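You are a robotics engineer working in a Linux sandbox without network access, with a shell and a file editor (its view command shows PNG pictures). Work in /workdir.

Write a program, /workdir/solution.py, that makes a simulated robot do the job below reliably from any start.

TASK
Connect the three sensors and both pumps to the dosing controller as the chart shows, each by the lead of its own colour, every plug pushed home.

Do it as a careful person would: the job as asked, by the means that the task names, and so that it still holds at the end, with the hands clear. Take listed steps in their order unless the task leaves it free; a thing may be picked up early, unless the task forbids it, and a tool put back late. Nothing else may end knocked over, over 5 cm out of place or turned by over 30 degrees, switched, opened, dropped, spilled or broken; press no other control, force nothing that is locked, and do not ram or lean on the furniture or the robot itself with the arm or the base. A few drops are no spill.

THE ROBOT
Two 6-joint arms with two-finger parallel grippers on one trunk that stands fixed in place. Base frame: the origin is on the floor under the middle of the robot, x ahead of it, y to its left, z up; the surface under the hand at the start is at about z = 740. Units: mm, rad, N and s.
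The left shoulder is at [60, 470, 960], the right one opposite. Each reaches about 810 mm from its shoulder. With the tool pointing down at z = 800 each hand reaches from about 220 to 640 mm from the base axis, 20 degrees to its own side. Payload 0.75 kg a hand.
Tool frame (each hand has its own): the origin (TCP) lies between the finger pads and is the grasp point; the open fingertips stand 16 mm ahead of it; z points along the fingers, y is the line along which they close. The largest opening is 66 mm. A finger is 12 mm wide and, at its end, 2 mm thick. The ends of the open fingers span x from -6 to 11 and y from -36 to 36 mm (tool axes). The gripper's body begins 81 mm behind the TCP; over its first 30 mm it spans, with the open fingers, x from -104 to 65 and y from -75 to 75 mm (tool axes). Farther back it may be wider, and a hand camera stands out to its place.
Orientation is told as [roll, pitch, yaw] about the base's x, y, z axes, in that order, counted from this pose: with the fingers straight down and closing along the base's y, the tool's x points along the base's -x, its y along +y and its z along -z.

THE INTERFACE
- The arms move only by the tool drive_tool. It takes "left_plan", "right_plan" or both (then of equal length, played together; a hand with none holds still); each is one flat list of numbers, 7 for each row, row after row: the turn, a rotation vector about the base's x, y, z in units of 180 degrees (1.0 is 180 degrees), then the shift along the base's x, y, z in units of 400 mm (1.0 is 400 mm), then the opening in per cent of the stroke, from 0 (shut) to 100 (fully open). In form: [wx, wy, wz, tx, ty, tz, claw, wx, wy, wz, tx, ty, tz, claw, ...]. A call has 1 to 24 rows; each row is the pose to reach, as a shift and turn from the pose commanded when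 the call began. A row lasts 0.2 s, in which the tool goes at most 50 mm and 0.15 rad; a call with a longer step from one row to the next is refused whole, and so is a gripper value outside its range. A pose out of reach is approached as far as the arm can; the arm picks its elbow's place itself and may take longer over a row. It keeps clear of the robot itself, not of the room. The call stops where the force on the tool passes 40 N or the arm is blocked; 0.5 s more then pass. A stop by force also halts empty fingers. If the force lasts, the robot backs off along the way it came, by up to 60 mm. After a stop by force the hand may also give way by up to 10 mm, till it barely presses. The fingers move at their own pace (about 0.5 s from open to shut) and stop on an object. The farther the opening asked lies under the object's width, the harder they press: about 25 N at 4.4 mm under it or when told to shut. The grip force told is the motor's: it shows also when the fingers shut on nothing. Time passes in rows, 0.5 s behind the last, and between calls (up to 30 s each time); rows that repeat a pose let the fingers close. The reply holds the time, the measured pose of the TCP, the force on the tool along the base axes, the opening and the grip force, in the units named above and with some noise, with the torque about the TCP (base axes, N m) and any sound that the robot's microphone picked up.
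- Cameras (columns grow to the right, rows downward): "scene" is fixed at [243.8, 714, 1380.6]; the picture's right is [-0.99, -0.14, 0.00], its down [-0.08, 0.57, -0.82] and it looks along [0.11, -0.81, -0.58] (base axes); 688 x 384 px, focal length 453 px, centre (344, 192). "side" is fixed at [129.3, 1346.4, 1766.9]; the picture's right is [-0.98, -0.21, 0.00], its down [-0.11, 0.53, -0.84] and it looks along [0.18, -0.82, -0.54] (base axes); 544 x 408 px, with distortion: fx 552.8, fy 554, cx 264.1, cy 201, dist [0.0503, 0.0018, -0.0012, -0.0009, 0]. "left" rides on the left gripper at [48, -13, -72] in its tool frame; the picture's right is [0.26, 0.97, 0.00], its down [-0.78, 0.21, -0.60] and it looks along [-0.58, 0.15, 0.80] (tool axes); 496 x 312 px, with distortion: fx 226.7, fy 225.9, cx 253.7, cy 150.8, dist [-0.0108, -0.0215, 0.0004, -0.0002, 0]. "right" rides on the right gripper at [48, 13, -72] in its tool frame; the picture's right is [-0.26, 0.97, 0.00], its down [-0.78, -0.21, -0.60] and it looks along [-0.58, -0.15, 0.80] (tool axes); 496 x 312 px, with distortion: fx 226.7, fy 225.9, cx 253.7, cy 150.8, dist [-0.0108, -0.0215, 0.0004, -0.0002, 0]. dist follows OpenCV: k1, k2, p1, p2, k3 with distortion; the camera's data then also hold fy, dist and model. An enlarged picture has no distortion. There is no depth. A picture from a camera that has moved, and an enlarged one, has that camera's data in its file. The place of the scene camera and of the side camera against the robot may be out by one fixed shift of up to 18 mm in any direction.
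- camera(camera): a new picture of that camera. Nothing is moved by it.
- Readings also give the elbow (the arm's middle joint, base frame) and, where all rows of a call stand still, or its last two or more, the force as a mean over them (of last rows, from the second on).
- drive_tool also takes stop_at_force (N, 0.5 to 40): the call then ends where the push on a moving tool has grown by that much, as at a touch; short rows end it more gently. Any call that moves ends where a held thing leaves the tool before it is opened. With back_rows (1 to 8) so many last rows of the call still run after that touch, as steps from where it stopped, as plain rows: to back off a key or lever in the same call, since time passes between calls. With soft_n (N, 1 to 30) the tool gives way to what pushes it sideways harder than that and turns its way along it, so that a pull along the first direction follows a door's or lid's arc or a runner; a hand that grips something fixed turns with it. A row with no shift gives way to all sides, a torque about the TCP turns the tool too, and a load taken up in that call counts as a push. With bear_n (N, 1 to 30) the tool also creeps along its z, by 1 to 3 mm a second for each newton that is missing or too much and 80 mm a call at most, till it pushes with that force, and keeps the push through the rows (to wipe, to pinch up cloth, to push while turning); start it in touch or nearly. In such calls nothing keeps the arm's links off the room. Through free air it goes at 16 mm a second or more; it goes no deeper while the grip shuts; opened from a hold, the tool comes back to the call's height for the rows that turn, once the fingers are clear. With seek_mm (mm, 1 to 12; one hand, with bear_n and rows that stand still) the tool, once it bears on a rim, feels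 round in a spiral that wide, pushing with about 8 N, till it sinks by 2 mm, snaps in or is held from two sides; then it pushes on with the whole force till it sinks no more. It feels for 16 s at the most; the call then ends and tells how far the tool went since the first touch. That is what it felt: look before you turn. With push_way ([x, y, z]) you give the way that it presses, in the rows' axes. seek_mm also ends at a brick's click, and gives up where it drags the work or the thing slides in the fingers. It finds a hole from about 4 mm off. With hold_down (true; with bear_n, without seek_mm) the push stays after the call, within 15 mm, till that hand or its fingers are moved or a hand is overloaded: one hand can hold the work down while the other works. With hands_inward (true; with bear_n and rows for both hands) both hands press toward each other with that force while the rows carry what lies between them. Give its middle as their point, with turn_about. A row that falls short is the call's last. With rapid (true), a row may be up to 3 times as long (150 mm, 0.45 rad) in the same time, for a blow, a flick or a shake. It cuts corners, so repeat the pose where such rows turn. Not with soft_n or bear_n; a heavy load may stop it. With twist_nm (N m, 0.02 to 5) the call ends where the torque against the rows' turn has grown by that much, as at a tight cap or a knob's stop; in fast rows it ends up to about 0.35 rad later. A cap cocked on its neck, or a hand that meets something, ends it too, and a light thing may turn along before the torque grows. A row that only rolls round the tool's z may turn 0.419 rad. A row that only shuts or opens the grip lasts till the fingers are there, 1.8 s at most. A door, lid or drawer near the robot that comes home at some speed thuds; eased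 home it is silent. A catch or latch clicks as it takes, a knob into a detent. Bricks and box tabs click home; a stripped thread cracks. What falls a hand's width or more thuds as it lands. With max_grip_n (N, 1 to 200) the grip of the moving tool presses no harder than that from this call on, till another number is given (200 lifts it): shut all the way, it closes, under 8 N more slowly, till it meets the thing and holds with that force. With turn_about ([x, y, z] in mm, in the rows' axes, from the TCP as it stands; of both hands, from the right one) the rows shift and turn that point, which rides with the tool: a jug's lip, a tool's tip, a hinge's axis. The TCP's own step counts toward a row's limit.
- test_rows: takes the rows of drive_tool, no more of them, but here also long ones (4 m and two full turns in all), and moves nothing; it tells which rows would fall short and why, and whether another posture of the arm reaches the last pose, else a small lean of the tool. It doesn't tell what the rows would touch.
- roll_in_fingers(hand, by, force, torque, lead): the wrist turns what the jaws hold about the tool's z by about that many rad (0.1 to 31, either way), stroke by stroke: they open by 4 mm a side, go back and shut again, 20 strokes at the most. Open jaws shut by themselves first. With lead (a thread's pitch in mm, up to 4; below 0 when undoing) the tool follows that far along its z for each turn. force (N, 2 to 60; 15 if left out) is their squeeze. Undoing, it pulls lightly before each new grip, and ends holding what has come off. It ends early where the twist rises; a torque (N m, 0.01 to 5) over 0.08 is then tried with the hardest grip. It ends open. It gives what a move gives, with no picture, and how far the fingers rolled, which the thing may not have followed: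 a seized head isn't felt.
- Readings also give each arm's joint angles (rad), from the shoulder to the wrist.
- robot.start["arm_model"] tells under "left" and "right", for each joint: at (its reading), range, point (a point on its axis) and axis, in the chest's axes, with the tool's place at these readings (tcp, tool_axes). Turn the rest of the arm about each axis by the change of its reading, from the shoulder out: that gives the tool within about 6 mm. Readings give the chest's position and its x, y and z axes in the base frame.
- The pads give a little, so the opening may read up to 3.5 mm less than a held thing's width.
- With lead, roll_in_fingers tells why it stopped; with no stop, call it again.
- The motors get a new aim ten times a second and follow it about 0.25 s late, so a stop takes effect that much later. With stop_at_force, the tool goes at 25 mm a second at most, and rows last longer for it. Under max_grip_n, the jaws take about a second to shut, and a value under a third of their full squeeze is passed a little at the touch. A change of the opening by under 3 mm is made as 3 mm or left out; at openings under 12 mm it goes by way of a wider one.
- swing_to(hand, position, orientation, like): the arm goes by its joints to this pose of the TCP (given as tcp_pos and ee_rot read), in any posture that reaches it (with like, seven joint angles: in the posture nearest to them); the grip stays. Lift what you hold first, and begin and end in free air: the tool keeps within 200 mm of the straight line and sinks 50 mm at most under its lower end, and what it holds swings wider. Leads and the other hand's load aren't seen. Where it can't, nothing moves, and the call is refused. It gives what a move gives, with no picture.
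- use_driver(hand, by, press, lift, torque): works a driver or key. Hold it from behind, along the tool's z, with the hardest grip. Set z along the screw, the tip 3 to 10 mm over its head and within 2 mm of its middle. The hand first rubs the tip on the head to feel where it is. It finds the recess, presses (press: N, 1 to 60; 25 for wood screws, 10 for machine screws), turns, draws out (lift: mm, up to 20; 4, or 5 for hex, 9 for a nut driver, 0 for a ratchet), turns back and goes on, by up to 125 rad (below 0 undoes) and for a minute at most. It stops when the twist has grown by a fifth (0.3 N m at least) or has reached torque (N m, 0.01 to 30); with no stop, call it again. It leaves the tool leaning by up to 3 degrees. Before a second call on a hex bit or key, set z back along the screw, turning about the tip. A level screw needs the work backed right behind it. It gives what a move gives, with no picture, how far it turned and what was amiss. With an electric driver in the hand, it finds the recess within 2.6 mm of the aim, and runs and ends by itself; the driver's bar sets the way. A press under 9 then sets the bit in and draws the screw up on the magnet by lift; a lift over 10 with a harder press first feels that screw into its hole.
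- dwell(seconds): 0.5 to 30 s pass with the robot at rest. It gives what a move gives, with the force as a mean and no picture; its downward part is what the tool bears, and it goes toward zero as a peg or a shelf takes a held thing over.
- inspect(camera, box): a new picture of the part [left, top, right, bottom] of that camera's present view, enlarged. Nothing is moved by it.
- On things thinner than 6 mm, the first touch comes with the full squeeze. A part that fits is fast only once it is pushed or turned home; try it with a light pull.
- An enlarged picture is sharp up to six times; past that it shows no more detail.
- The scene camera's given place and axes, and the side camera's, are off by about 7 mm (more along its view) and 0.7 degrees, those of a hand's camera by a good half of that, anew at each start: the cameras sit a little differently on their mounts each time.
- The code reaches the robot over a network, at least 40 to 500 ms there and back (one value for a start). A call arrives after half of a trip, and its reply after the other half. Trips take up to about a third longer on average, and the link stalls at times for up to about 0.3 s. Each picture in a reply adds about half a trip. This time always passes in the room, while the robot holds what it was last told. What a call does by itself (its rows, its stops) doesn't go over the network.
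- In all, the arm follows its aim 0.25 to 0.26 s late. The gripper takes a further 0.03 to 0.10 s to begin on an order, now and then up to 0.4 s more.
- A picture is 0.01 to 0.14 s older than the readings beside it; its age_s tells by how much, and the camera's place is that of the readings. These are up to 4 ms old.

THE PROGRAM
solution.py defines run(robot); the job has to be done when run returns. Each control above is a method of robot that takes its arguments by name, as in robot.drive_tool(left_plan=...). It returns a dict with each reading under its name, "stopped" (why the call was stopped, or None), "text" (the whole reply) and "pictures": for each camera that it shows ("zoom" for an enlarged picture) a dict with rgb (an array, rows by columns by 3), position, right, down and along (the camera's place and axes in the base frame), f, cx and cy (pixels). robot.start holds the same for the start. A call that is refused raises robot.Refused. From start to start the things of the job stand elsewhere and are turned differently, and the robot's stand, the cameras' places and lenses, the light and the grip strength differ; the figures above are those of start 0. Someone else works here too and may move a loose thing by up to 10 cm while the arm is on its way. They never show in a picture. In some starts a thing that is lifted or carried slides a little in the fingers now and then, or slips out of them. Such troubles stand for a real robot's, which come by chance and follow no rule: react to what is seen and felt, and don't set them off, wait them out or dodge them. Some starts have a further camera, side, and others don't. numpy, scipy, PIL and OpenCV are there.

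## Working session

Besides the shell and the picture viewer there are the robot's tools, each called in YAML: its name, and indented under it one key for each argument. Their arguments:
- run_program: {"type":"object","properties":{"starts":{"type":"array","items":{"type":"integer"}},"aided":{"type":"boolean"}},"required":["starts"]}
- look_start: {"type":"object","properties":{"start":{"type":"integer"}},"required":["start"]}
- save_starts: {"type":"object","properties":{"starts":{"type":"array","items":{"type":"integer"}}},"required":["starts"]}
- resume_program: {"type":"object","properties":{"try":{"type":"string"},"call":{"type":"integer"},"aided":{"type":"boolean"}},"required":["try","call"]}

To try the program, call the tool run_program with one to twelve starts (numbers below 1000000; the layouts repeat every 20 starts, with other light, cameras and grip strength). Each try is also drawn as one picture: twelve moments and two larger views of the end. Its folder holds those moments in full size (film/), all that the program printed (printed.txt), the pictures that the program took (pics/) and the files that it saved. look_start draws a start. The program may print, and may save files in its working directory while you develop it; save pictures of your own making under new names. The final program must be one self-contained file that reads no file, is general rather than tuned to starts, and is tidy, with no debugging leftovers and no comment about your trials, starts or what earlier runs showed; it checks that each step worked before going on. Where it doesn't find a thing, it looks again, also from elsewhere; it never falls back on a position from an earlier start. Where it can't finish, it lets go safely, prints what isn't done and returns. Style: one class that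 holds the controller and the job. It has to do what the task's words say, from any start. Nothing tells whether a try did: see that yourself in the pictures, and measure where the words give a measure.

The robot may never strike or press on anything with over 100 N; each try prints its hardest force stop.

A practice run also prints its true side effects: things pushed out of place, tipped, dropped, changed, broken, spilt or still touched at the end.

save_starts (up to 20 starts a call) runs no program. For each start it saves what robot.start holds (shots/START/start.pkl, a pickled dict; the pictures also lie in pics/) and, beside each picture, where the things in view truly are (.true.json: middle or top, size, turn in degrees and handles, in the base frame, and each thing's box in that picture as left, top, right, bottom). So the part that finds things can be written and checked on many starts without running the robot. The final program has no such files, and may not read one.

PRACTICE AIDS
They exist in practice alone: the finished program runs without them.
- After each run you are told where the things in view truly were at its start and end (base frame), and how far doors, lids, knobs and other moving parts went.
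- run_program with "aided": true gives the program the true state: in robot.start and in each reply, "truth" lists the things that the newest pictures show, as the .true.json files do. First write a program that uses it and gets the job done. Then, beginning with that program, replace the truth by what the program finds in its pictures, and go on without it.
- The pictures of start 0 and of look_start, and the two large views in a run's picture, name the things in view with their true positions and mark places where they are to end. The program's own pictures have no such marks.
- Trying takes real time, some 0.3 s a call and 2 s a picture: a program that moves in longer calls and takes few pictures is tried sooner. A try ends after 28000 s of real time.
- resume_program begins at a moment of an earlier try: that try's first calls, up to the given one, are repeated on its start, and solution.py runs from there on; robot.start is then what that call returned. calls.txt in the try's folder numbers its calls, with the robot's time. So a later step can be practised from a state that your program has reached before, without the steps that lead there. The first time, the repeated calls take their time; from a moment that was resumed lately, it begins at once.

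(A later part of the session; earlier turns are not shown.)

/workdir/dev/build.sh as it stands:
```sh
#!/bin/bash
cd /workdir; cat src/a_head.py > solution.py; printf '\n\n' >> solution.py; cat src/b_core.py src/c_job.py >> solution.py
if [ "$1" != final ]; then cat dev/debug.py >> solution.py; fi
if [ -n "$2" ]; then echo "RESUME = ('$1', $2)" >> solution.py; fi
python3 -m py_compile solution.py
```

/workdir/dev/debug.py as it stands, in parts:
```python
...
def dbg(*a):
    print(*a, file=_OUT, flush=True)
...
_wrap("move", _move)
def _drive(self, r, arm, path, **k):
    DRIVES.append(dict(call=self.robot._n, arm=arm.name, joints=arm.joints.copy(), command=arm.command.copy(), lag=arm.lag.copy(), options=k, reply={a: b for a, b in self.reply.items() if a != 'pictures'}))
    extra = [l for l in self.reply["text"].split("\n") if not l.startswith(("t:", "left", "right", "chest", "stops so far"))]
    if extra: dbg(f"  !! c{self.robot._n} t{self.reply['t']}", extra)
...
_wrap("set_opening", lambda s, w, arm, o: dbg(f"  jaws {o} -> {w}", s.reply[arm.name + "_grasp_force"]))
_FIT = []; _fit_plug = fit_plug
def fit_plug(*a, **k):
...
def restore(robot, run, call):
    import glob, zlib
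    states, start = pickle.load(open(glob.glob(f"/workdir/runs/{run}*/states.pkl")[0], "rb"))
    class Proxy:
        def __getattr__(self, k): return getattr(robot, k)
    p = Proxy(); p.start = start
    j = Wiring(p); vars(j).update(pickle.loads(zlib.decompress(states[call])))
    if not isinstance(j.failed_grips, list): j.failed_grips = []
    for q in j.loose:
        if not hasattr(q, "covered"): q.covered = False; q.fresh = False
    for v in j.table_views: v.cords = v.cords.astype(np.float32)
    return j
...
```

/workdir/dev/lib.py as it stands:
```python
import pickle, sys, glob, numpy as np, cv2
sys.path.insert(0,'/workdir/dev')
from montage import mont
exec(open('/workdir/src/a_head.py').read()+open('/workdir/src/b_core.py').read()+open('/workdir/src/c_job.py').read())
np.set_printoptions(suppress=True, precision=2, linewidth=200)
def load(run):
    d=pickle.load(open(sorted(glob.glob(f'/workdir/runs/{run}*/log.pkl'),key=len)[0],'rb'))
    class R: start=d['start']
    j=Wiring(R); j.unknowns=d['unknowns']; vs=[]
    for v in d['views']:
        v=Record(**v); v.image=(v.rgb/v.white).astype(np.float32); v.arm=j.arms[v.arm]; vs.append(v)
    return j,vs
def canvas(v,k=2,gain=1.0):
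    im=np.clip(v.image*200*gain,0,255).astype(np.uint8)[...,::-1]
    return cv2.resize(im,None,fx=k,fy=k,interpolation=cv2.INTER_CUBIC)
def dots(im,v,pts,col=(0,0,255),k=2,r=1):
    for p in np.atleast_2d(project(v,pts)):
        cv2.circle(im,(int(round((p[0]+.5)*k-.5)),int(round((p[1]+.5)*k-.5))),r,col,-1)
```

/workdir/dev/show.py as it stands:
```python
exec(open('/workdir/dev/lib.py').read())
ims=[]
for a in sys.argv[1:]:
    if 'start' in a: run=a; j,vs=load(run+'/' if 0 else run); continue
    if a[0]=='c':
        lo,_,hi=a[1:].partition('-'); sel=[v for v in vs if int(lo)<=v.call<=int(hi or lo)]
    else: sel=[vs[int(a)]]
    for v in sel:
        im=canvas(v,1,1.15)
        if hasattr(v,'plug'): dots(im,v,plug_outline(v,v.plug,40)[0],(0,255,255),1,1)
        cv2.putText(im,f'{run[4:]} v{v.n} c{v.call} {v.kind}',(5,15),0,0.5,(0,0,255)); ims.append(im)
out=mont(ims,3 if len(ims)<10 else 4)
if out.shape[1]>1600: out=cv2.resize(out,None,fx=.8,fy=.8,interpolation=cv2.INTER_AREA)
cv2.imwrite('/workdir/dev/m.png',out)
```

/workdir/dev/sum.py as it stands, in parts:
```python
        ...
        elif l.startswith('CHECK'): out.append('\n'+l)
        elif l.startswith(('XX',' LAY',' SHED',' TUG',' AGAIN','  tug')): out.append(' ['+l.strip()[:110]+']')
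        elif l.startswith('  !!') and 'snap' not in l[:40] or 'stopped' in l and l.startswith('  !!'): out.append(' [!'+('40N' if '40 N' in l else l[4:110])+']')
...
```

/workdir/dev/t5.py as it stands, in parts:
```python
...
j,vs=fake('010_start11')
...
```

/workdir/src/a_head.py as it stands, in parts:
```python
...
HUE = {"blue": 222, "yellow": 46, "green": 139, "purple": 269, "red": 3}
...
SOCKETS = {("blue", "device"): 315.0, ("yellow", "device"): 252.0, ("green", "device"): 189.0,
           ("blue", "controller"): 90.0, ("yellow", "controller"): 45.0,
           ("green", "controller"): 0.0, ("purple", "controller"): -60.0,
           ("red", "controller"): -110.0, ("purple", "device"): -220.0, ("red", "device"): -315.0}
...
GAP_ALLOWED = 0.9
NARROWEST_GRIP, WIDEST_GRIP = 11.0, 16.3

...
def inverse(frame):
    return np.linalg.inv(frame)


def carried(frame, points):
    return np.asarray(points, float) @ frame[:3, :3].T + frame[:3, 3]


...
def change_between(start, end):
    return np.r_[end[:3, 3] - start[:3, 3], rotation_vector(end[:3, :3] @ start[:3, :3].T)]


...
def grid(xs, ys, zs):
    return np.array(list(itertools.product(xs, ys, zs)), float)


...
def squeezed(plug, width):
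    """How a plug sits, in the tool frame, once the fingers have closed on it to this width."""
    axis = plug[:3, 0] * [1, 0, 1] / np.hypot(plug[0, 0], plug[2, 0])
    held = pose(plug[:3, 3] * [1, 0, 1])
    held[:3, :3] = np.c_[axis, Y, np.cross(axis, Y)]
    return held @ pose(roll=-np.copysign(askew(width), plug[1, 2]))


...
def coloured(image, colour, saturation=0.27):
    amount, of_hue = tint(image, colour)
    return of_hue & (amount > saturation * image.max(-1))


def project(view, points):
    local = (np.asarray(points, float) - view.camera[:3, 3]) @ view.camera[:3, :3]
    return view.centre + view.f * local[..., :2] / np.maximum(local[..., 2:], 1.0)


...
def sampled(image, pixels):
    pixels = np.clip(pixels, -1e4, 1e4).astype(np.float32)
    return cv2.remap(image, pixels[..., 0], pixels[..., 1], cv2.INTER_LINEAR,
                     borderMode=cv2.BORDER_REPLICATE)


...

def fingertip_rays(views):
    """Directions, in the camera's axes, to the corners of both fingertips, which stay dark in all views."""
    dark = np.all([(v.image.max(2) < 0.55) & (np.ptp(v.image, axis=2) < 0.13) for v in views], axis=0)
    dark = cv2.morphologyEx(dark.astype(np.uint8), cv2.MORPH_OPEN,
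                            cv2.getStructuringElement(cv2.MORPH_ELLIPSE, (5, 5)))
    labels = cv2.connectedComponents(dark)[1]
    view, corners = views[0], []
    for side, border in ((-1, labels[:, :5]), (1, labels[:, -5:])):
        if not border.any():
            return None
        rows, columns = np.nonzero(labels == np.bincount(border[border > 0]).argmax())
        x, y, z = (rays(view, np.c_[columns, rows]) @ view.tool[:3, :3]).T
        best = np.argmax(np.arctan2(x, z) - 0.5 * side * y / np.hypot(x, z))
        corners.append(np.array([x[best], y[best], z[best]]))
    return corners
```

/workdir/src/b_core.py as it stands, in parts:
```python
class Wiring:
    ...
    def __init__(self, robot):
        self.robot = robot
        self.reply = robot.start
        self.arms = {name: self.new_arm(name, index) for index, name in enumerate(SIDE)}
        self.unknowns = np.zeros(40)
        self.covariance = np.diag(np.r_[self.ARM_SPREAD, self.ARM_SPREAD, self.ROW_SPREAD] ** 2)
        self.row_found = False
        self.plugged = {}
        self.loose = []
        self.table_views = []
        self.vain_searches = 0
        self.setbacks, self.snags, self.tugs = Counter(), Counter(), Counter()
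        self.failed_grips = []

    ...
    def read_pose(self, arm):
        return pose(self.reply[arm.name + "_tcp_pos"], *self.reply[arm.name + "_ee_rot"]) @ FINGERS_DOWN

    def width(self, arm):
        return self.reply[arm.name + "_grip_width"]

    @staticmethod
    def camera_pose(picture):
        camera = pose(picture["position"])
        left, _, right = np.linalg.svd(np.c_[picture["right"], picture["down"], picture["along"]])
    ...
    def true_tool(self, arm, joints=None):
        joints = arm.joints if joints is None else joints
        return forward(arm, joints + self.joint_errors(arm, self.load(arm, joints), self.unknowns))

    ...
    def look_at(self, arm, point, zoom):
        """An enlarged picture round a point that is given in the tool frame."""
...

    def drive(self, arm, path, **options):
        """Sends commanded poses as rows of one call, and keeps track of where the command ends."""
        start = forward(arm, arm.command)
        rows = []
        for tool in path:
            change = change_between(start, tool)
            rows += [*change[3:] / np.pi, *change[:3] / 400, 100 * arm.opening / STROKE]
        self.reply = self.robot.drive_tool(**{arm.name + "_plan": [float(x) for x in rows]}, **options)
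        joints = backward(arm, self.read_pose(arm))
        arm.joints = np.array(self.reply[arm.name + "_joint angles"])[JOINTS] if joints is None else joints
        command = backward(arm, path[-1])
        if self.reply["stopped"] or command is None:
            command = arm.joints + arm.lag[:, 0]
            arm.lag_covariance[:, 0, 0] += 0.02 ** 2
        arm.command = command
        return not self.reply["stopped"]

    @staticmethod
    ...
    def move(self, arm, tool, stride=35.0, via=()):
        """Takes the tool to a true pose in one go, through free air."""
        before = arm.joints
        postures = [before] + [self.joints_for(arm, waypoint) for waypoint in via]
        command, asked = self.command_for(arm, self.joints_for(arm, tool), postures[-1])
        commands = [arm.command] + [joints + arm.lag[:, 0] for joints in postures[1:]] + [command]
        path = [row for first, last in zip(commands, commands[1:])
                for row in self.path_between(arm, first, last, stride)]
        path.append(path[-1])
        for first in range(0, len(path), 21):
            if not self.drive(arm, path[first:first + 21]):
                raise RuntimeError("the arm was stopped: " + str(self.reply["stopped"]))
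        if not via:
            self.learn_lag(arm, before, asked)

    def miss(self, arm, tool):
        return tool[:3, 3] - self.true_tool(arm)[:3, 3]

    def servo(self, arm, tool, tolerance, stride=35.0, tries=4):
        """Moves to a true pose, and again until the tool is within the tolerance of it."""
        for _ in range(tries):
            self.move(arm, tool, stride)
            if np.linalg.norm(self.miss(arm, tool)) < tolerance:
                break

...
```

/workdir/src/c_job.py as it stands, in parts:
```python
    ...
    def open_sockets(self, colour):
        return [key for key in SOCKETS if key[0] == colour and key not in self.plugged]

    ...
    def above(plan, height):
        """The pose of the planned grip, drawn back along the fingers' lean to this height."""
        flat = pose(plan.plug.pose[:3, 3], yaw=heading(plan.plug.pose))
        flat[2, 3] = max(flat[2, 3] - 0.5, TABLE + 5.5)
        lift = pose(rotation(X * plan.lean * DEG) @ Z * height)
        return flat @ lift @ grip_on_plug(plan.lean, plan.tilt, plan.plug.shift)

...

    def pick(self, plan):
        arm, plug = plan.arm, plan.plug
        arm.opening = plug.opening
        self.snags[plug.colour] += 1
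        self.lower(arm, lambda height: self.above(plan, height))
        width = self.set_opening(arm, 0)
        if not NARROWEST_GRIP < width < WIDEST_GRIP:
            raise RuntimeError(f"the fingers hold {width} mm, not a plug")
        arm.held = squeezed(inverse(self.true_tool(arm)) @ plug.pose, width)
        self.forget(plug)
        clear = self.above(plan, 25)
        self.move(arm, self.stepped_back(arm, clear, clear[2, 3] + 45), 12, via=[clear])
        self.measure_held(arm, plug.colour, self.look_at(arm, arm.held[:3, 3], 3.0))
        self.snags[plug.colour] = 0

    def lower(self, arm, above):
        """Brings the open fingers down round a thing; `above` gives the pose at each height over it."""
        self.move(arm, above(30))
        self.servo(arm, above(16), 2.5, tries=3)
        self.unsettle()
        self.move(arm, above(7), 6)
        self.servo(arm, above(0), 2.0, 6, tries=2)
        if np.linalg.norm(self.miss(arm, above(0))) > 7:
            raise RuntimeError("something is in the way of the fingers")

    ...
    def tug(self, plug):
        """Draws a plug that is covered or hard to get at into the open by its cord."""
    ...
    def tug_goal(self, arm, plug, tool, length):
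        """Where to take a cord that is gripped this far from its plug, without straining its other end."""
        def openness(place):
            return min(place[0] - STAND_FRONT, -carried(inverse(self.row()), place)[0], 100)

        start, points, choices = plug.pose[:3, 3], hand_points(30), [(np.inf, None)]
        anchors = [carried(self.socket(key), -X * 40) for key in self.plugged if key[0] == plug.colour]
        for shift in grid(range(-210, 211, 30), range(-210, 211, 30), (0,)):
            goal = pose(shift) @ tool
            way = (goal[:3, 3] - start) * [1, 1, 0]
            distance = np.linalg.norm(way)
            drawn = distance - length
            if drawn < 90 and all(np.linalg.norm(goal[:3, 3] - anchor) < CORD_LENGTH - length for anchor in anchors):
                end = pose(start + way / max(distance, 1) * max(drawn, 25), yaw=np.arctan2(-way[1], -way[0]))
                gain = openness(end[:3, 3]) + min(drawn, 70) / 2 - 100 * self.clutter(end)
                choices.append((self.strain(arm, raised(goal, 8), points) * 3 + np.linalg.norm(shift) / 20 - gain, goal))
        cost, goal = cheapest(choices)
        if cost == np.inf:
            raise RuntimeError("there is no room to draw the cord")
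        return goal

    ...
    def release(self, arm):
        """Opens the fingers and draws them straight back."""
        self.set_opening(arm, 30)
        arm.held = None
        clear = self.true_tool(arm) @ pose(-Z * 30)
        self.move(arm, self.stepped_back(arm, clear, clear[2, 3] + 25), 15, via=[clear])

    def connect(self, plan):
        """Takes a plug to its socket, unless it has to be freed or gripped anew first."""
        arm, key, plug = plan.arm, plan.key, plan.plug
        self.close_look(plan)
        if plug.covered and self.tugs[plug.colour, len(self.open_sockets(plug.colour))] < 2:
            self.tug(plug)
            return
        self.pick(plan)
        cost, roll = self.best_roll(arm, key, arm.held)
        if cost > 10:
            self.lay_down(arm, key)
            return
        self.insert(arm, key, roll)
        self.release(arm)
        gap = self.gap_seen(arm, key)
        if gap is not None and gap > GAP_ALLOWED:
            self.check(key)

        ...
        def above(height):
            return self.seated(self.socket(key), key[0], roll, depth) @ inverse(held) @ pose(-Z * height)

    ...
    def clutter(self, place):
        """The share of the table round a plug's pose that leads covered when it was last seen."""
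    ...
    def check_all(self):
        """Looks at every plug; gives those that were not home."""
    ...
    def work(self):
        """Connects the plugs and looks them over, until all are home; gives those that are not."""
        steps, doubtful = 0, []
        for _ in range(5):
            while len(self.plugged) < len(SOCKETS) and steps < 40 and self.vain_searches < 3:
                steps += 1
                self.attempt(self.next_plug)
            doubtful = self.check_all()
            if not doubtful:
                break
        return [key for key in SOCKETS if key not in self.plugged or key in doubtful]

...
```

View /workdir/runs/016_start17/film.png

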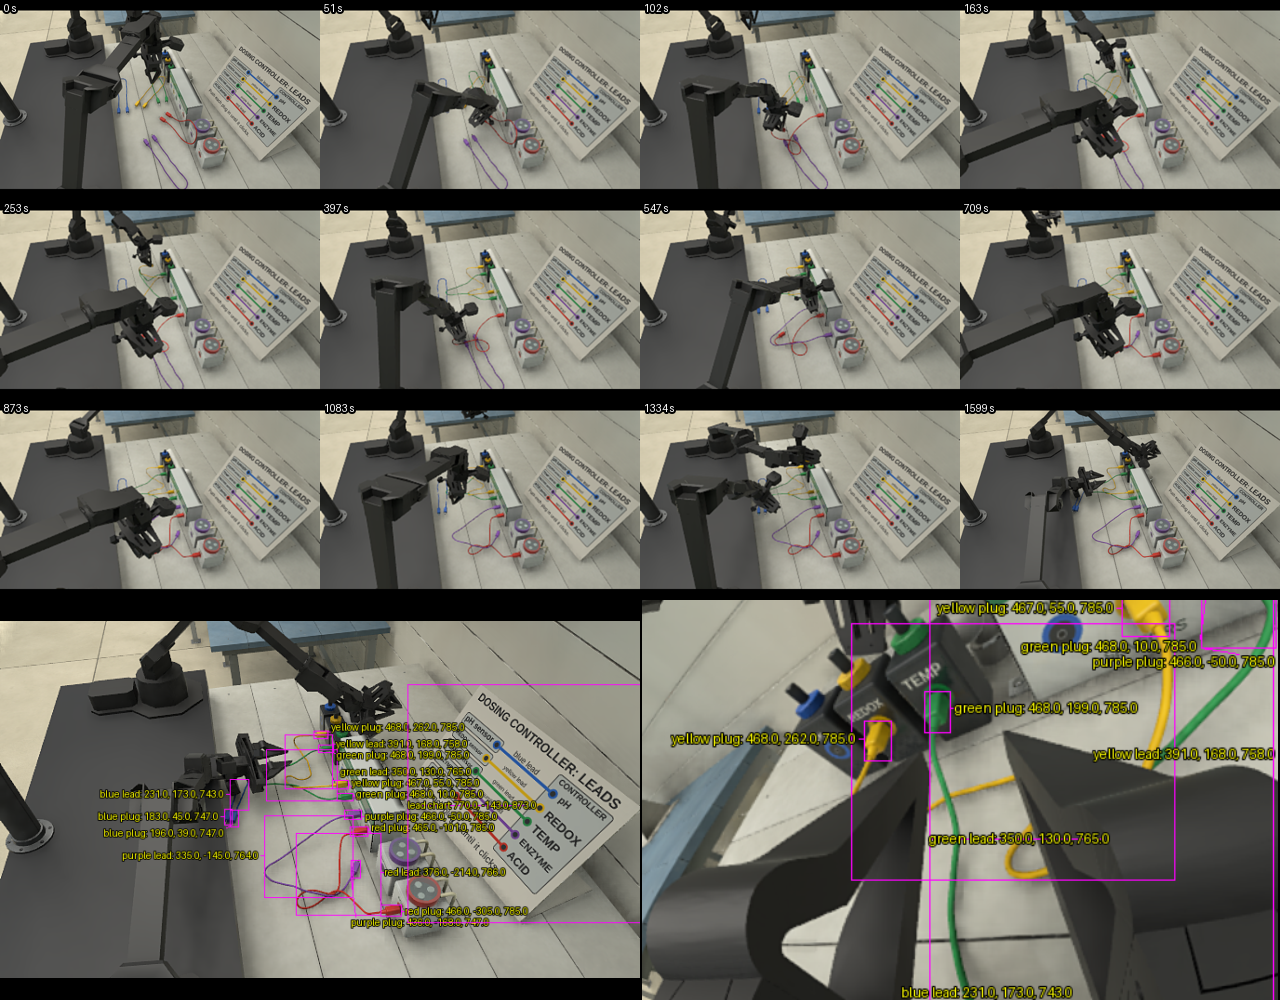

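```bash
cd /workdir; awk '/PLAN c76/,/PLAN c101/' runs/016_start17/dbg.txt | cut -c1-250; awk '/PLAN c162/,/pop/' runs/016_start17/dbg.txt | cut -c1-250; python3 dev/show.py 016_start17 0 1 8 c76-104 c160-166
```

```text
PLAN c76 t441.1 pud right pu(343,-166,746 h104 q0.53 c0.0C*) lean 0 tilt 22 cost 0.8
    move right c77 t444.1 to [ 344.5 -170.3  805.8] err [-8.5 -7.7 -2.1] [-1.5  1.6  0.2] F [1.9, 1.7, 4.8] 
  close v17 pu(342,-165,746 h103 q0.53 c0.6C*) 3 21
 TUG c78 pu(342,-165,746 h103 q0.53 c0.6C*)
    move right c79 t446.6 to [ 358.7 -273.1  928.8] err [ 4.4  4.9 -1.4] [0.9 0.4 1.3] F [0.3, -0.8, -7.1] 
  table v18 bl(249,21,746 h-95 q0.96 c0.0*) pu(298,-187,744 h98 q0.78 c0.7C*) pu(342,-165,746 h103 q0.53 c0.6C*) re(287,-145,748 h16 q0.71 c0.1*)
  tug right [ 352.9 -204.   755. ] to [ 262.9 -264.   755. ] length 40
    move right c81 t448.9 to [ 352.9 -204.   803. ] err [-5.5  1.4  1.5] [ 0.9  0.7 -0.1] F [2.2, 2.2, 4.9] 
    move right c82 t449.9 to [ 352.9 -204.   785. ] err [-1.8 -2.2 -1.2] [-0.3  0.2  0.3] F [-5.0, -2.9, 2.8] 
    move right c83 t451.0 to [ 352.9 -204.   771. ] err [-1.7 -0.6 -0.3] [-0.   0.5 -0.3] F [-6.2, -6.0, 3.9] 
    move right c84 t452.2 to [ 352.9 -204.   762. ] err [1.3 1.2 1.4] [ 0.4 -0.3 -0.3] F [-0.8, -0.6, 4.1] 
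    move right c85 t453.4 to [ 352.9 -204.   755. ] err [-0.4 -0.7  1.1] [-0.3  0.1  0.8] F [-4.3, -4.9, 9.0] 
  jaws 0 -> 2.2 33.0
    move right c87 t457.9 to [ 262.9 -264.   763. ] err [3.5 3.1 4.5] [ 1.  -0.5  0.2] F [3.2, 2.1, 4.6] via
  jaws 30 -> 29.9 0.2
    move right c89 t461.8 to [ 271.8 -261.1  822.5] err [1.9 0.8 5.5] [ 0.5 -0.3  0.2] F [-1.6, -0.2, -8.2] via
    move right c90 t463.9 to [ 338.  -166.9  881.3] err [ 2.8  1.6 -4.2] [ 0.1 -0.3 -0.6] F [-7.0, -10.3, -0.6] 
  table v19 bl(249,21,746 h-95 q0.96 c0.0) pu(239,-223,746 h118 q0.56 c0.4*) re(287,-145,748 h16 q0.71 c0.1)
PLAN c91 t463.9 pud right pu(239,-223,746 h118 q0.56 c0.4*) lean 0 tilt 22 cost 0.3
    move right c92 t467.1 to [ 242.  -228.8  805.6] err [-0.1 -3.9  6. ] [-1.3 -0.5  0.4] F [7.4, 8.0, -5.5] 
  close v20 pu(238,-221,746 h117 q0.56 c1.1*) 0 21
    move right c94 t468.6 to [ 239.9 -224.5  787.6] err [-1.5 -4.1 -2.3] [-1.   0.1 -0.3] F [2.8, 0.8, 4.1] 
    move right c95 t469.7 to [ 239.9 -224.5  773.6] err [-0.6 -1.5 -0.9] [-0.6  0.1  0.2] F [-3.8, -3.4, 4.9] 
    move right c96 t470.9 to [ 239.9 -224.5  764.6] err [1.5 0.9 6.8] [ 0.4 -0.3  0.2] F [-6.7, -11.1, 29.5] 
  !! c97 t472.0 ['stopped in row 3 (right hand): the force on the tool passed its limit at 48 N (the readings are from after the stop); the commanded pose is now the measured one']
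XX c97 t472.0 move: the arm was stopped: stopped in row 3 (right hand): the force on the tool passed its limit at 48 N (the readings are from after the stop); the commanded pose is now the measured one
  jaws 30 -> 29.8 0.0
    move right c99 t476.3 to [ 252.  -233.7  824.9] err [-0.8  5.7  0.1] [1.4 0.9 0.3] F [-3.3, -0.5, -8.4] via
    move right c100 t480.7 to [ 285.5 -140.3  883.2] err [-12.8  12.9 -11.5] [3.8 2.9 2.3] F [-6.3, -8.7, 0.4] 
  table v21 bl(209,24,745 h-95 q0.96 c0.0*) bl(249,21,746 h-95 q0.96 c0.0) pu(261,-217,744 h108 q0.92 c0.2*) pu(239,-223,744 h118 q0.92 c0.2*) re(290,-138,747 h30 q0.99 c0.0*)
PLAN c101 t480.7 pud right pu(261,-217,744 h108 q0.92 c0.2*) lean 0 tilt 32 cost 1.3
PLAN c162 t566.9 red right re(290,-136,748 h32 q1.00 c0.9*) lean 0 tilt 27 cost 2.6
 TUG c162 re(290,-136,748 h32 q1.00 c0.9*)
    move right c163 t569.2 to [ 192.9 -185.3  931.5] err [4.1 1.5 7.6] [ 0.3 -0.6 -0.2] F [7.3, 9.9, -0.2] 
  table v34 bl(208,25,746 h-95 q0.96 c0.0*) bl(248,21,746 h-95 q0.96 c0.0) re(290,-136,748 h32 q1.00 c0.9*)
  tug right [ 262.3 -174.7  755. ] to [262.3   5.3 755. ] length 56
    move right c165 t573.5 to [ 262.3 -174.7  803. ] err [ -9.4 -10.5  -1.6] [-2.8 -0.3  1.2] F [0.9, 1.4, 4.6] 
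    move right c166 t574.5 to [ 262.3 -174.7  785. ] err [ 0.2 -0.8 -0.6] [-0.1 -0.2 -0.4] F [-6.0, -6.6, 3.5] 
    move right c167 t575.5 to [ 262.3 -174.7  771. ] err [1.4 1.8 1.2] [ 0.4 -0.4 -0.4] F [0.0, -0.2, 4.5] 
    move right c168 t576.5 to [ 262.3 -174.7  771. ] err [-1.6 -2.6 -0.9] [-0.4  0.2  0. ] F [1.8, 2.2, 3.2] 
    move right c169 t577.6 to [ 262.3 -174.7  771. ] err [0.8 1.7 0.8] [0.2 0.1 0.1] F [-1.2, -1.6, 2.2] 
    move right c170 t579.0 to [ 262.3 -174.7  762. ] err [-0.  -1.6 -0.6] [-0.2 -0.3 -0.6] F [0.8, 3.4, 3.9] 
    move right c171 t580.2 to [ 262.3 -174.7  755. ] err [-0.5 -2.2  1.3] [-0.4  0.  -0.2] F [-5.6, -10.0, 11.2] 
    move right c172 t581.3 to [ 262.3 -174.7  755. ] err [-0.1 -2.   1.2] [-0.3  0.1  0.2] F [-8.2, -13.8, 13.4] 
  jaws 0 -> 4.1 32.3
  !! c174 t587.0 ['heard: pop']
```

View /workdir/dev/m.png

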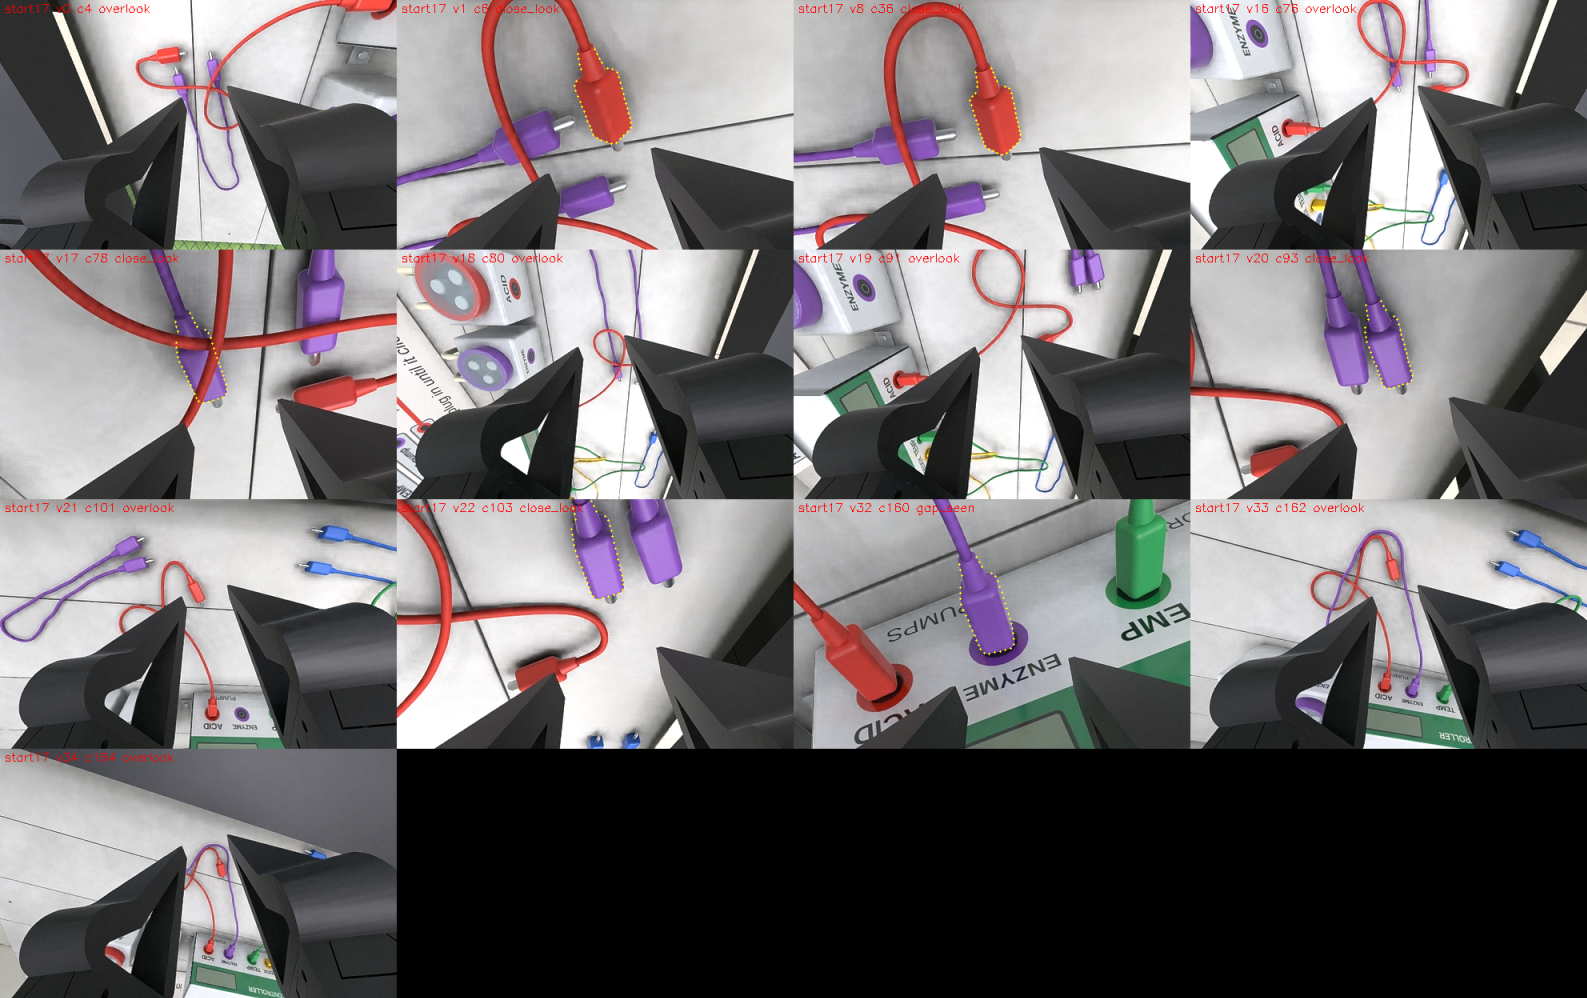

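```bash
cd /workdir; cat > dev/t33.py <<'E'
exec(open('/workdir/dev/lib.py').read())
import os,re
rows=[]
for d in sorted(glob.glob('/workdir/runs/01[45]_start*')):
    run=os.path.basename(d); j,vs=load(run)
    L=open(d+'/dbg.txt').read().split('\n'); dr=pickle.load(open(d+'/log.pkl','rb'))['drives']
    for v in vs:
        if v.kind!='pick' or v.held is None: continue
        w=[x for x in dr if x['call']<=v.call][-1]['reply'][v.arm.name+'_grip_width']
        colour=[c for c in HUE if c[:2]==re.match(r'  close v\d+ (\w\w)',[l for l in L if l.startswith(f'  close v{v.n-1} ')][0])[1]][0]
        held=squeezed(v.held,12.9); 
        pts=carried(v.tool@held,grid(range(-10,13),np.linspace(-w/2,w/2,9),(0,)))
        pts=pts-v.tool[:3,2]*5
        m=np.any([coloured(sampled(v.image,project(v,pts)[None]),c,0.35) for c in HUE if c!=colour],axis=0).mean()
        rows.append((m,w,run,v.n))
for r in sorted(rows,key=lambda r:-r[0])[:14]: print('%.2f w%.1f'%r[:2],*r[2:])
print(len(rows)); print(' '.join(f'{r[2]} {r[3]}' for r in sorted(rows,key=lambda r:-r[0])[:9]),file=open('/tmp/sel','w'))
E
python3 dev/t33.py; python3 dev/show.py $(cat /tmp/sel)
```

```text
0.27 w13.1 014_start6 56
0.27 w12.9 015_start15 51
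0.12 w12.8 015_start7 73
0.04 w14.6 015_start17 52
0.01 w12.9 014_start16 46
0.00 w13.0 014_start1 18
0.00 w13.0 014_start1 26
0.00 w13.0 014_start1 32
0.00 w13.2 014_start1 38
0.00 w13.0 014_start1 44
0.00 w13.0 014_start1 50
0.00 w13.0 014_start1 59
0.00 w13.0 014_start1 66
0.00 w13.0 014_start1 77
171
```

View /workdir/dev/m.png

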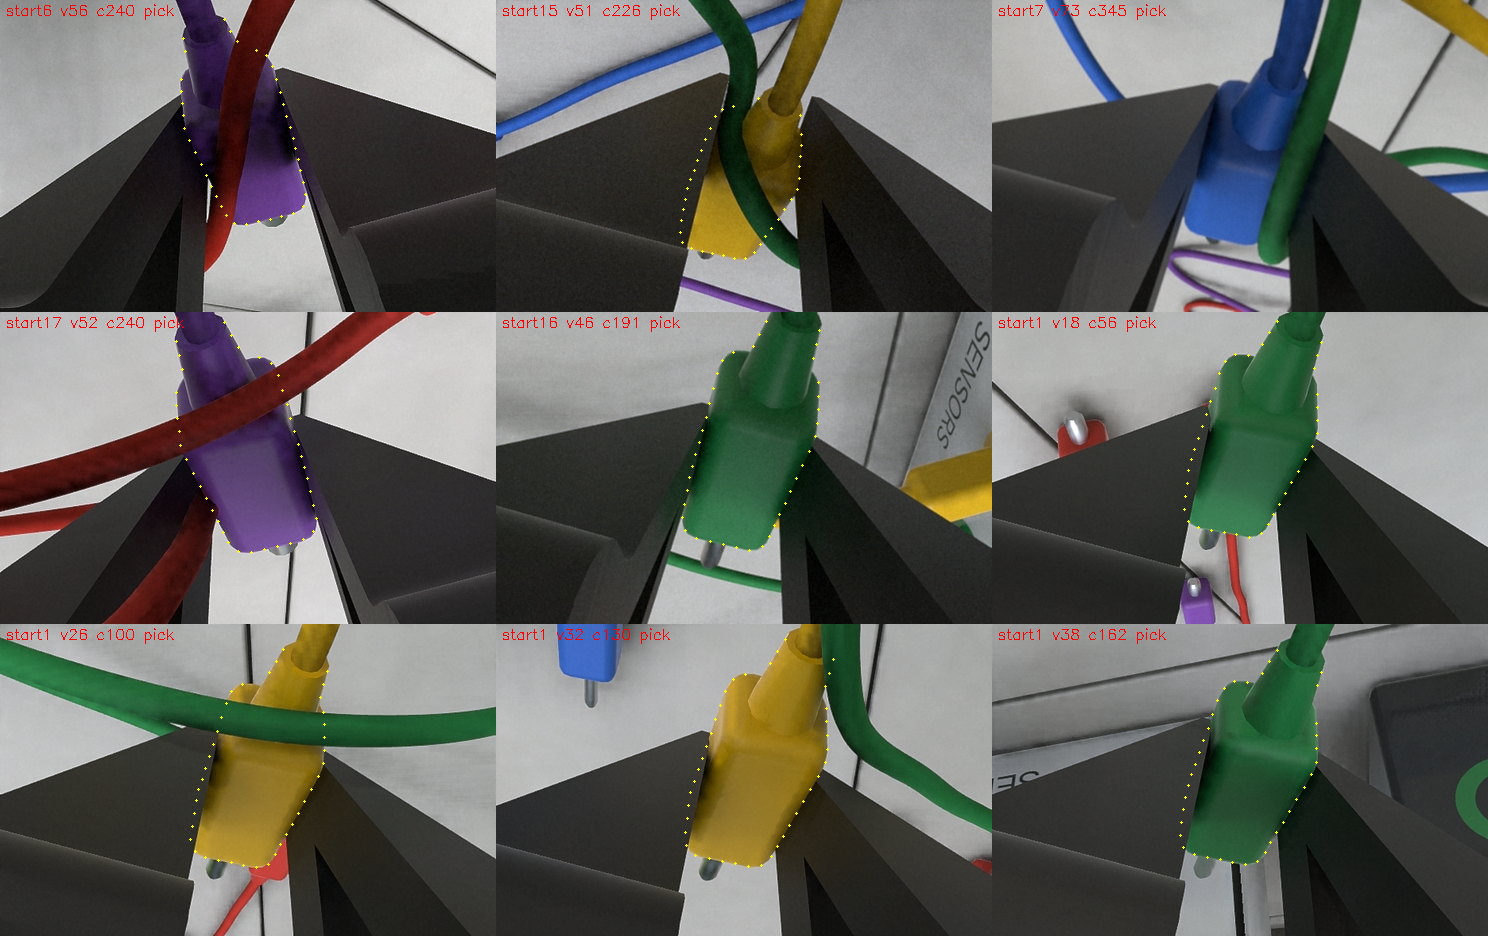

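```bash
cd /workdir; python3 - <<'E'
import glob,re,numpy as np
zs=[];mx=[]
for d in glob.glob('runs/01[45]_start*'):
    L=open(d+'/dbg.txt').read().split('\n'); mv=[]
    for l in L:
        m=re.match(r'    move (\w+) c(\d+) t\S+ to \[(.*?)\] err \[(.*?)\] \[(.*?)\] F \[(.*?)\]',l)
        if m:
            to,e,a=[np.array(m[i].split(),float) for i in (3,4,5)]; F=np.array(m[6].split(','),float); mx.append((np.linalg.norm(e),np.linalg.norm(a),d,m[2])); mv.append((to,e,F,m[2]))
        elif l.startswith('  jaws 0') or 'in the way' in l:
            k=[x for x in mv if np.linalg.norm(x[0]-mv[-1][0])>1][-1]; zs.append((k[1][2],np.linalg.norm(k[1]),k[2][2],d,k[3],l[:30]))
for r in sorted(zs,reverse=True)[:8]: print(r)
print(sorted(mx,reverse=True)[:5]); print(sorted(mx,key=lambda r:-r[1])[:3])
E
```

```text
(np.float64(4.4), np.float64(5.630275304103699), np.float64(7.9), 'runs/015_start15', '221', '  jaws 0 -> 12.9 28.7')
(np.float64(4.2), np.float64(7.075309180523492), np.float64(4.4), 'runs/015_start17', '170', '  jaws 0 -> 12.8 33.2')
(np.float64(3.5), np.float64(7.8345389143203565), np.float64(5.9), 'runs/014_start1', '733', '  jaws 0 -> 13.0 26.5')
(np.float64(3.4), np.float64(3.9560080889704965), np.float64(12.3), 'runs/014_start1', '548', 'XX c550 t744.4 pick: something')
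(np.float64(3.2), np.float64(4.220189569201839), np.float64(5.9), 'runs/015_start7', '69', '  jaws 0 -> 13.0 32.7')
(np.float64(2.9), np.float64(3.6891733491393435), np.float64(6.2), 'runs/014_start6', '236', '  jaws 0 -> 13.8 25.9')
(np.float64(2.3), np.float64(3.402939905434711), np.float64(4.1), 'runs/014_start13', '310', '  jaws 0 -> 2.0 26.5')
(np.float64(2.2), np.float64(4.812483766206386), np.float64(12.8), 'runs/014_start13', '277', '  jaws 0 -> 14.5 25.6')
[(np.float64(32.74721362192515), np.float64(2.760434748368452), 'runs/014_start1', '489'), (np.float64(29.138462553813643), np.float64(1.224744871391589), 'runs/014_start1', '333'), (np.float64(24.59044529893674), np.float64(1.6673332000533065), 'runs/015_start2', '354'), (np.float64(24.002291557265945), np.float64(1.8681541692269403), 'runs/014_start13', '395'), (np.float64(23.971858501167574), np.float64(4.767598976424087), 'runs/015_start10', '365')]
[(np.float64(20.877020860266438), np.float64(7.443117626371358), 'runs/014_start1', '616'), (np.float64(7.354590403278758), np.float64(7.139327699440614), 'runs/015_start15', '295'), (np.float64(17.204941150727603), np.float64(6.739436178197699), 'runs/015_start15', '267')]
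```

```bash
cd /workdir; cat > dev/sub.py <<'E'
def sub(f, pairs):
    s=open(f).read()
    for a,b in pairs:
        assert s.count(a)==1,(s.count(a),a)
        s=s.replace(a,b)
    open(f,'w').write(s)
E
python3 - <<'E'
exec(open('dev/sub.py').read())
sub('src/a_head.py',[
('NARROWEST_GRIP, WIDEST_GRIP = 11.0, 16.3','NARROWEST_GRIP, WIDEST_GRIP = 11.0, 19.2'),
('''def fingertip_rays(views):''','''def other_lead_caught(view, colour, held, width):
    """Whether the cord of another lead runs between the fingers, over the plug that they hold."""
    points = carried(squeezed(held, 0), grid(range(-10, 13), np.linspace(-width / 2, width / 2, 9), (0,)))
    between = sampled(view.image, project(view, carried(view.tool, points - 5 * Z))[None])
    return np.any([coloured(between, other, 0.35) for other in HUE if other != colour], axis=0).mean() > 0.08


def fingertip_rays(views):'''),
])
sub('src/b_core.py',[
('''        self.vain_searches = 0
''','''        self.vain_searches = self.jolts = 0
'''),
('''        """Sends commanded poses as rows of one call, and keeps track of where the command ends."""
''','''        """Sends commanded poses as rows of one call; tells whether the arm followed them to the end."""
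'''),
('''        if self.reply["stopped"] or command is None:
            command = arm.joints + arm.lag[:, 0]
            arm.lag_covariance[:, 0, 0] += 0.02 ** 2
        arm.command = command
        return not self.reply["stopped"]
''','''        astray = np.linalg.norm(change_between(path[-1], self.read_pose(arm)) * [1, 1, 1, 200, 200, 200]) > 80
        followed = not (astray or self.reply["stopped"])
        if not followed or command is None:
            command = arm.joints + arm.lag[:, 0]
            arm.lag_covariance[:, 0, 0] += 0.02 ** 2
        arm.command = command
        return followed
'''),
('''def drive(self, arm, path, **options):''','''def drive(self, arm, path):'''),
('''[float(x) for x in rows]}, **options)''','''[float(x) for x in rows]})'''),
('''                raise RuntimeError("the arm was stopped: " + str(self.reply["stopped"]))
''','''                self.jolts += 1
                raise RuntimeError(self.reply["stopped"] or "the arm did not get there")
'''),
('''    def width(self, arm):
        return self.reply[arm.name + "_grip_width"]
''','''    def width(self, arm):
        return self.reply[arm.name + "_grip_width"]

    def force(self, arm):
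        return np.array(self.reply[arm.name + "_ft_force"])
'''),
])
sub('src/c_job.py',[
('''    def pick(self, plan):
        arm, plug = plan.arm, plan.plug
''','''    def pick(self, plan, picky):
        """Grips a plug and lifts it; if picky, it lets go again, and gives False, where it catches another lead."""
        arm, plug = plan.arm, plan.plug
'''),
('''        arm.held = squeezed(inverse(self.true_tool(arm)) @ plug.pose, width)
''','''        held = squeezed(inverse(self.true_tool(arm)) @ plug.pose, width)
        if picky and other_lead_caught(self.look_at(arm, held[:3, 3], 3.0), plug.colour, held, width):
            self.release(arm)
            return False
        arm.held = held
'''),
('''        self.snags[plug.colour] = 0

    def lower''','''        self.snags[plug.colour] = 0
        return True

    def lower'''),
('''        self.servo(arm, above(0), 2.0, 6, tries=2)
''','''        if self.miss(arm, above(7))[2] > -5 or self.force(arm)[2] < 20:
            self.servo(arm, above(0), 2.0, 6, tries=2)
'''),
('''- 100 * self.clutter(end)''','''- 60 * self.clutter(end)'''),
('''np.linalg.norm(shift) / 20 - gain''','''np.linalg.norm(shift) / 7 - gain'''),
('''        if plug.covered and self.tugs[plug.colour, len(self.open_sockets(plug.colour))] < 2:
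            self.tug(plug)
            return
        self.pick(plan)
''','''        picky = self.tugs[plug.colour, len(self.open_sockets(plug.colour))] < 2
        if (picky and plug.covered) or not self.pick(plan, picky):
            self.tug(plug)
            return
'''),
('''            while len(self.plugged) < len(SOCKETS) and steps < 40 and self.vain_searches < 3:
''','''            while len(self.plugged) < len(SOCKETS) and steps < 45 and self.vain_searches < 3 and self.jolts < 15:
'''),
('''            doubtful = self.check_all()
            if not doubtful:
''','''            doubtful = self.check_all()
            if not doubtful or self.jolts >= 15:
'''),
])
sub('dev/debug.py',[
('''def _drive(self, r, arm, path, **k):''','''def _drive(self, r, arm, path, k={}):'''),
('''"stops so far"))''','''"stops so far", "hardest"))'''),
('''    if not isinstance(j.failed_grips, list)''','''    assert abs(j.reply["t"] - robot.start["t"]) < 0.05, (j.reply["t"], robot.start["t"], "resume from the snapshot's number less one")
    if not isinstance(j.failed_grips, list)'''),
('''_FIT = []; _fit_plug = fit_plug''','''_caught = other_lead_caught
def other_lead_caught(view, *a):
    r = _caught(view, *a)
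    if r: dbg(f" CAUGHT v{view.n}")
    return r
_FIT = []; _fit_plug = fit_plug'''),
])
s=open('dev/sum.py').read().replace("' AGAIN','  tug'","' AGAIN',' CAUGHT','  tug'"); open('dev/sum.py','w').write(s)
E
python3 dev/t5.py 2>&1 | tail -3; dev/build.sh 015_start17 417; sed -n 414,418p runs/015_start17/calls.txt; grep CHECK runs/015_start17/dbg.txt
```

```text
check: the plug can't be made out between the fingers
check: the plug can't be made out between the fingers
[('red', 'device'), ('purple', 'device'), ('red', 'controller'), ('purple', 'controller'), ('green', 'controller'), ('yellow', 'controller'), ('blue', 'controller'), ('green', 'device'), ('yellow', 'device'), ('blue', 'device')] 26.259845972061157 467
414 586.6 s drive_tool
415 588.6 s drive_tool
416 588.7 s inspect
417 591.1 s drive_tool
418 591.2 s inspect
CHECK c417 t588.6
```

resume_program:
  try: "015_start17"
  call: 415

```text
start 17: the program crashed; ended at 589 s after 0 calls; force stops 0; side effects: none; picture: runs/017_start17/film.png
truly, at the start (base frame, mm): blue lead middle [236.0, 158.0, 743.0]; blue plug middle [204.0, 23.0, 747.0], turned -122.0 degrees; blue plug middle [244.0, 19.0, 747.0], turned -93.0 degrees; yellow lead middle [401.0, 144.0, 744.0]; yellow plug middle [295.0, 49.0, 747.0], turned 99.0 degrees; yellow plug middle [329.0, 29.0, 747.0], turned -166.0 degrees; green lead middle [423.0, 183.0, 744.0]; green plug middle [400.0, 44.0, 747.0], turned -87.0 degrees; green plug middle [442.0, 45.0, 747.0], turned 123.0 degrees; purple lead middle [359.0, -301.0, 743.0]; purple plug middle [296.0, -179.0, 747.0], turned -14.0 degrees; purple plug middle [334.0, -166.0, 747.0], turned -5.0 degrees; red lead middle [460.0, -173.0, 780.0]; red plug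 middle [393.0, -74.0, 747.0], turned 17.0 degrees; red plug middle [426.0, -52.0, 747.0], turned 63.0 degrees
truly, at the end (base frame, mm): blue lead middle [342.0, 215.0, 761.0]; blue plug middle [464.0, 100.0, 785.0], turned -145.0 degrees; yellow lead middle [408.0, 165.0, 758.0]; yellow plug middle [468.0, 55.0, 785.0], turned -87.0 degrees; yellow plug middle [468.0, 262.0, 785.0], turned 7.0 degrees; green lead middle [349.0, 124.0, 763.0]; green plug middle [468.0, 10.0, 785.0], turned 91.0 degrees; green plug middle [468.0, 199.0, 785.0], turned 92.0 degrees; purple lead middle [336.0, -133.0, 763.0]; purple plug middle [466.0, -50.0, 786.0], turned 101.0 degrees; purple plug middle [463.0, -210.0, 786.0], turned 164.0 degrees; red lead middle [468.0, -247.0, 793.0]; red plug middle [465.0, -104.0, 785.0], turned 78.0 degrees; red plug middle [466.0, -305.0, 785.0], turned 82.0 degrees; lead chart middle [770.0, -143.0, 873.0], turned -80.0 degrees
Traceback (most recent call last):
  File "solution.py", line 1662, in run
    job = restore(robot, *RESUME) if resumed else Wiring(robot)
          ~~~~~~~^^^^^^^^^^^^^^^^
  File "solution.py", line 1646, in restore
    assert abs(j.reply["t"] - robot.start["t"]) < 0.05, (j.reply["t"], robot.start["t"], "resume from the snapshot's number less one")
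           ^^^^^^^^^^^^^^^^^^^^^^^^^^^^^^^^^^^^^^^^^^^
AssertionError: (588.6, 588.8, "resume from the snapshot's number less one")
```

```bash
cd /workdir; sed -i 's/robot.start\["t"\]) < 0.05/robot.start["t"]) < 0.7/' dev/debug.py; dev/build.sh 015_start17 417
```

```text
(no output)
```

resume_program:
  try: "015_start17"
  call: 415

```text
start 17: the program ran to its end; ended at 1073 s after 383 calls; force stops 11, the hardest at 40 N; side effects: none; picture: runs/018_start17/film.png
truly, at the start (base frame, mm): blue lead middle [236.0, 158.0, 743.0]; blue plug middle [204.0, 23.0, 747.0], turned -122.0 degrees; blue plug middle [244.0, 19.0, 747.0], turned -93.0 degrees; yellow lead middle [401.0, 144.0, 744.0]; yellow plug middle [295.0, 49.0, 747.0], turned 99.0 degrees; yellow plug middle [329.0, 29.0, 747.0], turned -166.0 degrees; green lead middle [423.0, 183.0, 744.0]; green plug middle [400.0, 44.0, 747.0], turned -87.0 degrees; green plug middle [442.0, 45.0, 747.0], turned 123.0 degrees; purple lead middle [359.0, -301.0, 743.0]; purple plug middle [296.0, -179.0, 747.0], turned -14.0 degrees; purple plug middle [334.0, -166.0, 747.0], turned -5.0 degrees; red lead middle [460.0, -173.0, 780.0]; red plug middle [393.0, -74.0, 747.0], turned 17.0 degrees; red plug middle [426.0, -52.0, 747.0], turned 63.0 degrees
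truly, at the end (base frame, mm): blue lead middle [344.0, 213.0, 761.0]; blue plug middle [468.0, 100.0, 785.0], turned 155.0 degrees; blue plug middle [468.0, 325.0, 785.0], turned -146.0 degrees; yellow lead middle [408.0, 165.0, 758.0]; yellow plug middle [468.0, 55.0, 785.0], turned -87.0 degrees; yellow plug middle [468.0, 262.0, 785.0], turned 7.0 degrees; green lead middle [349.0, 124.0, 763.0]; green plug middle [468.0, 10.0, 785.0], turned 91.0 degrees; green plug middle [468.0, 199.0, 785.0], turned 92.0 degrees; purple lead middle [340.0, -118.0, 767.0]; purple plug middle [466.0, -50.0, 785.0], turned 87.0 degrees; purple plug middle [464.0, -210.0, 786.0], turned 89.0 degrees; red lead middle [466.0, -244.0, 791.0]; red plug middle [465.0, -101.0, 785.0], turned 58.0 degrees; red plug middle [466.0, -305.0, 785.0], turned 79.0 degrees
check: the plug does not go in
all ten plugs are home
```

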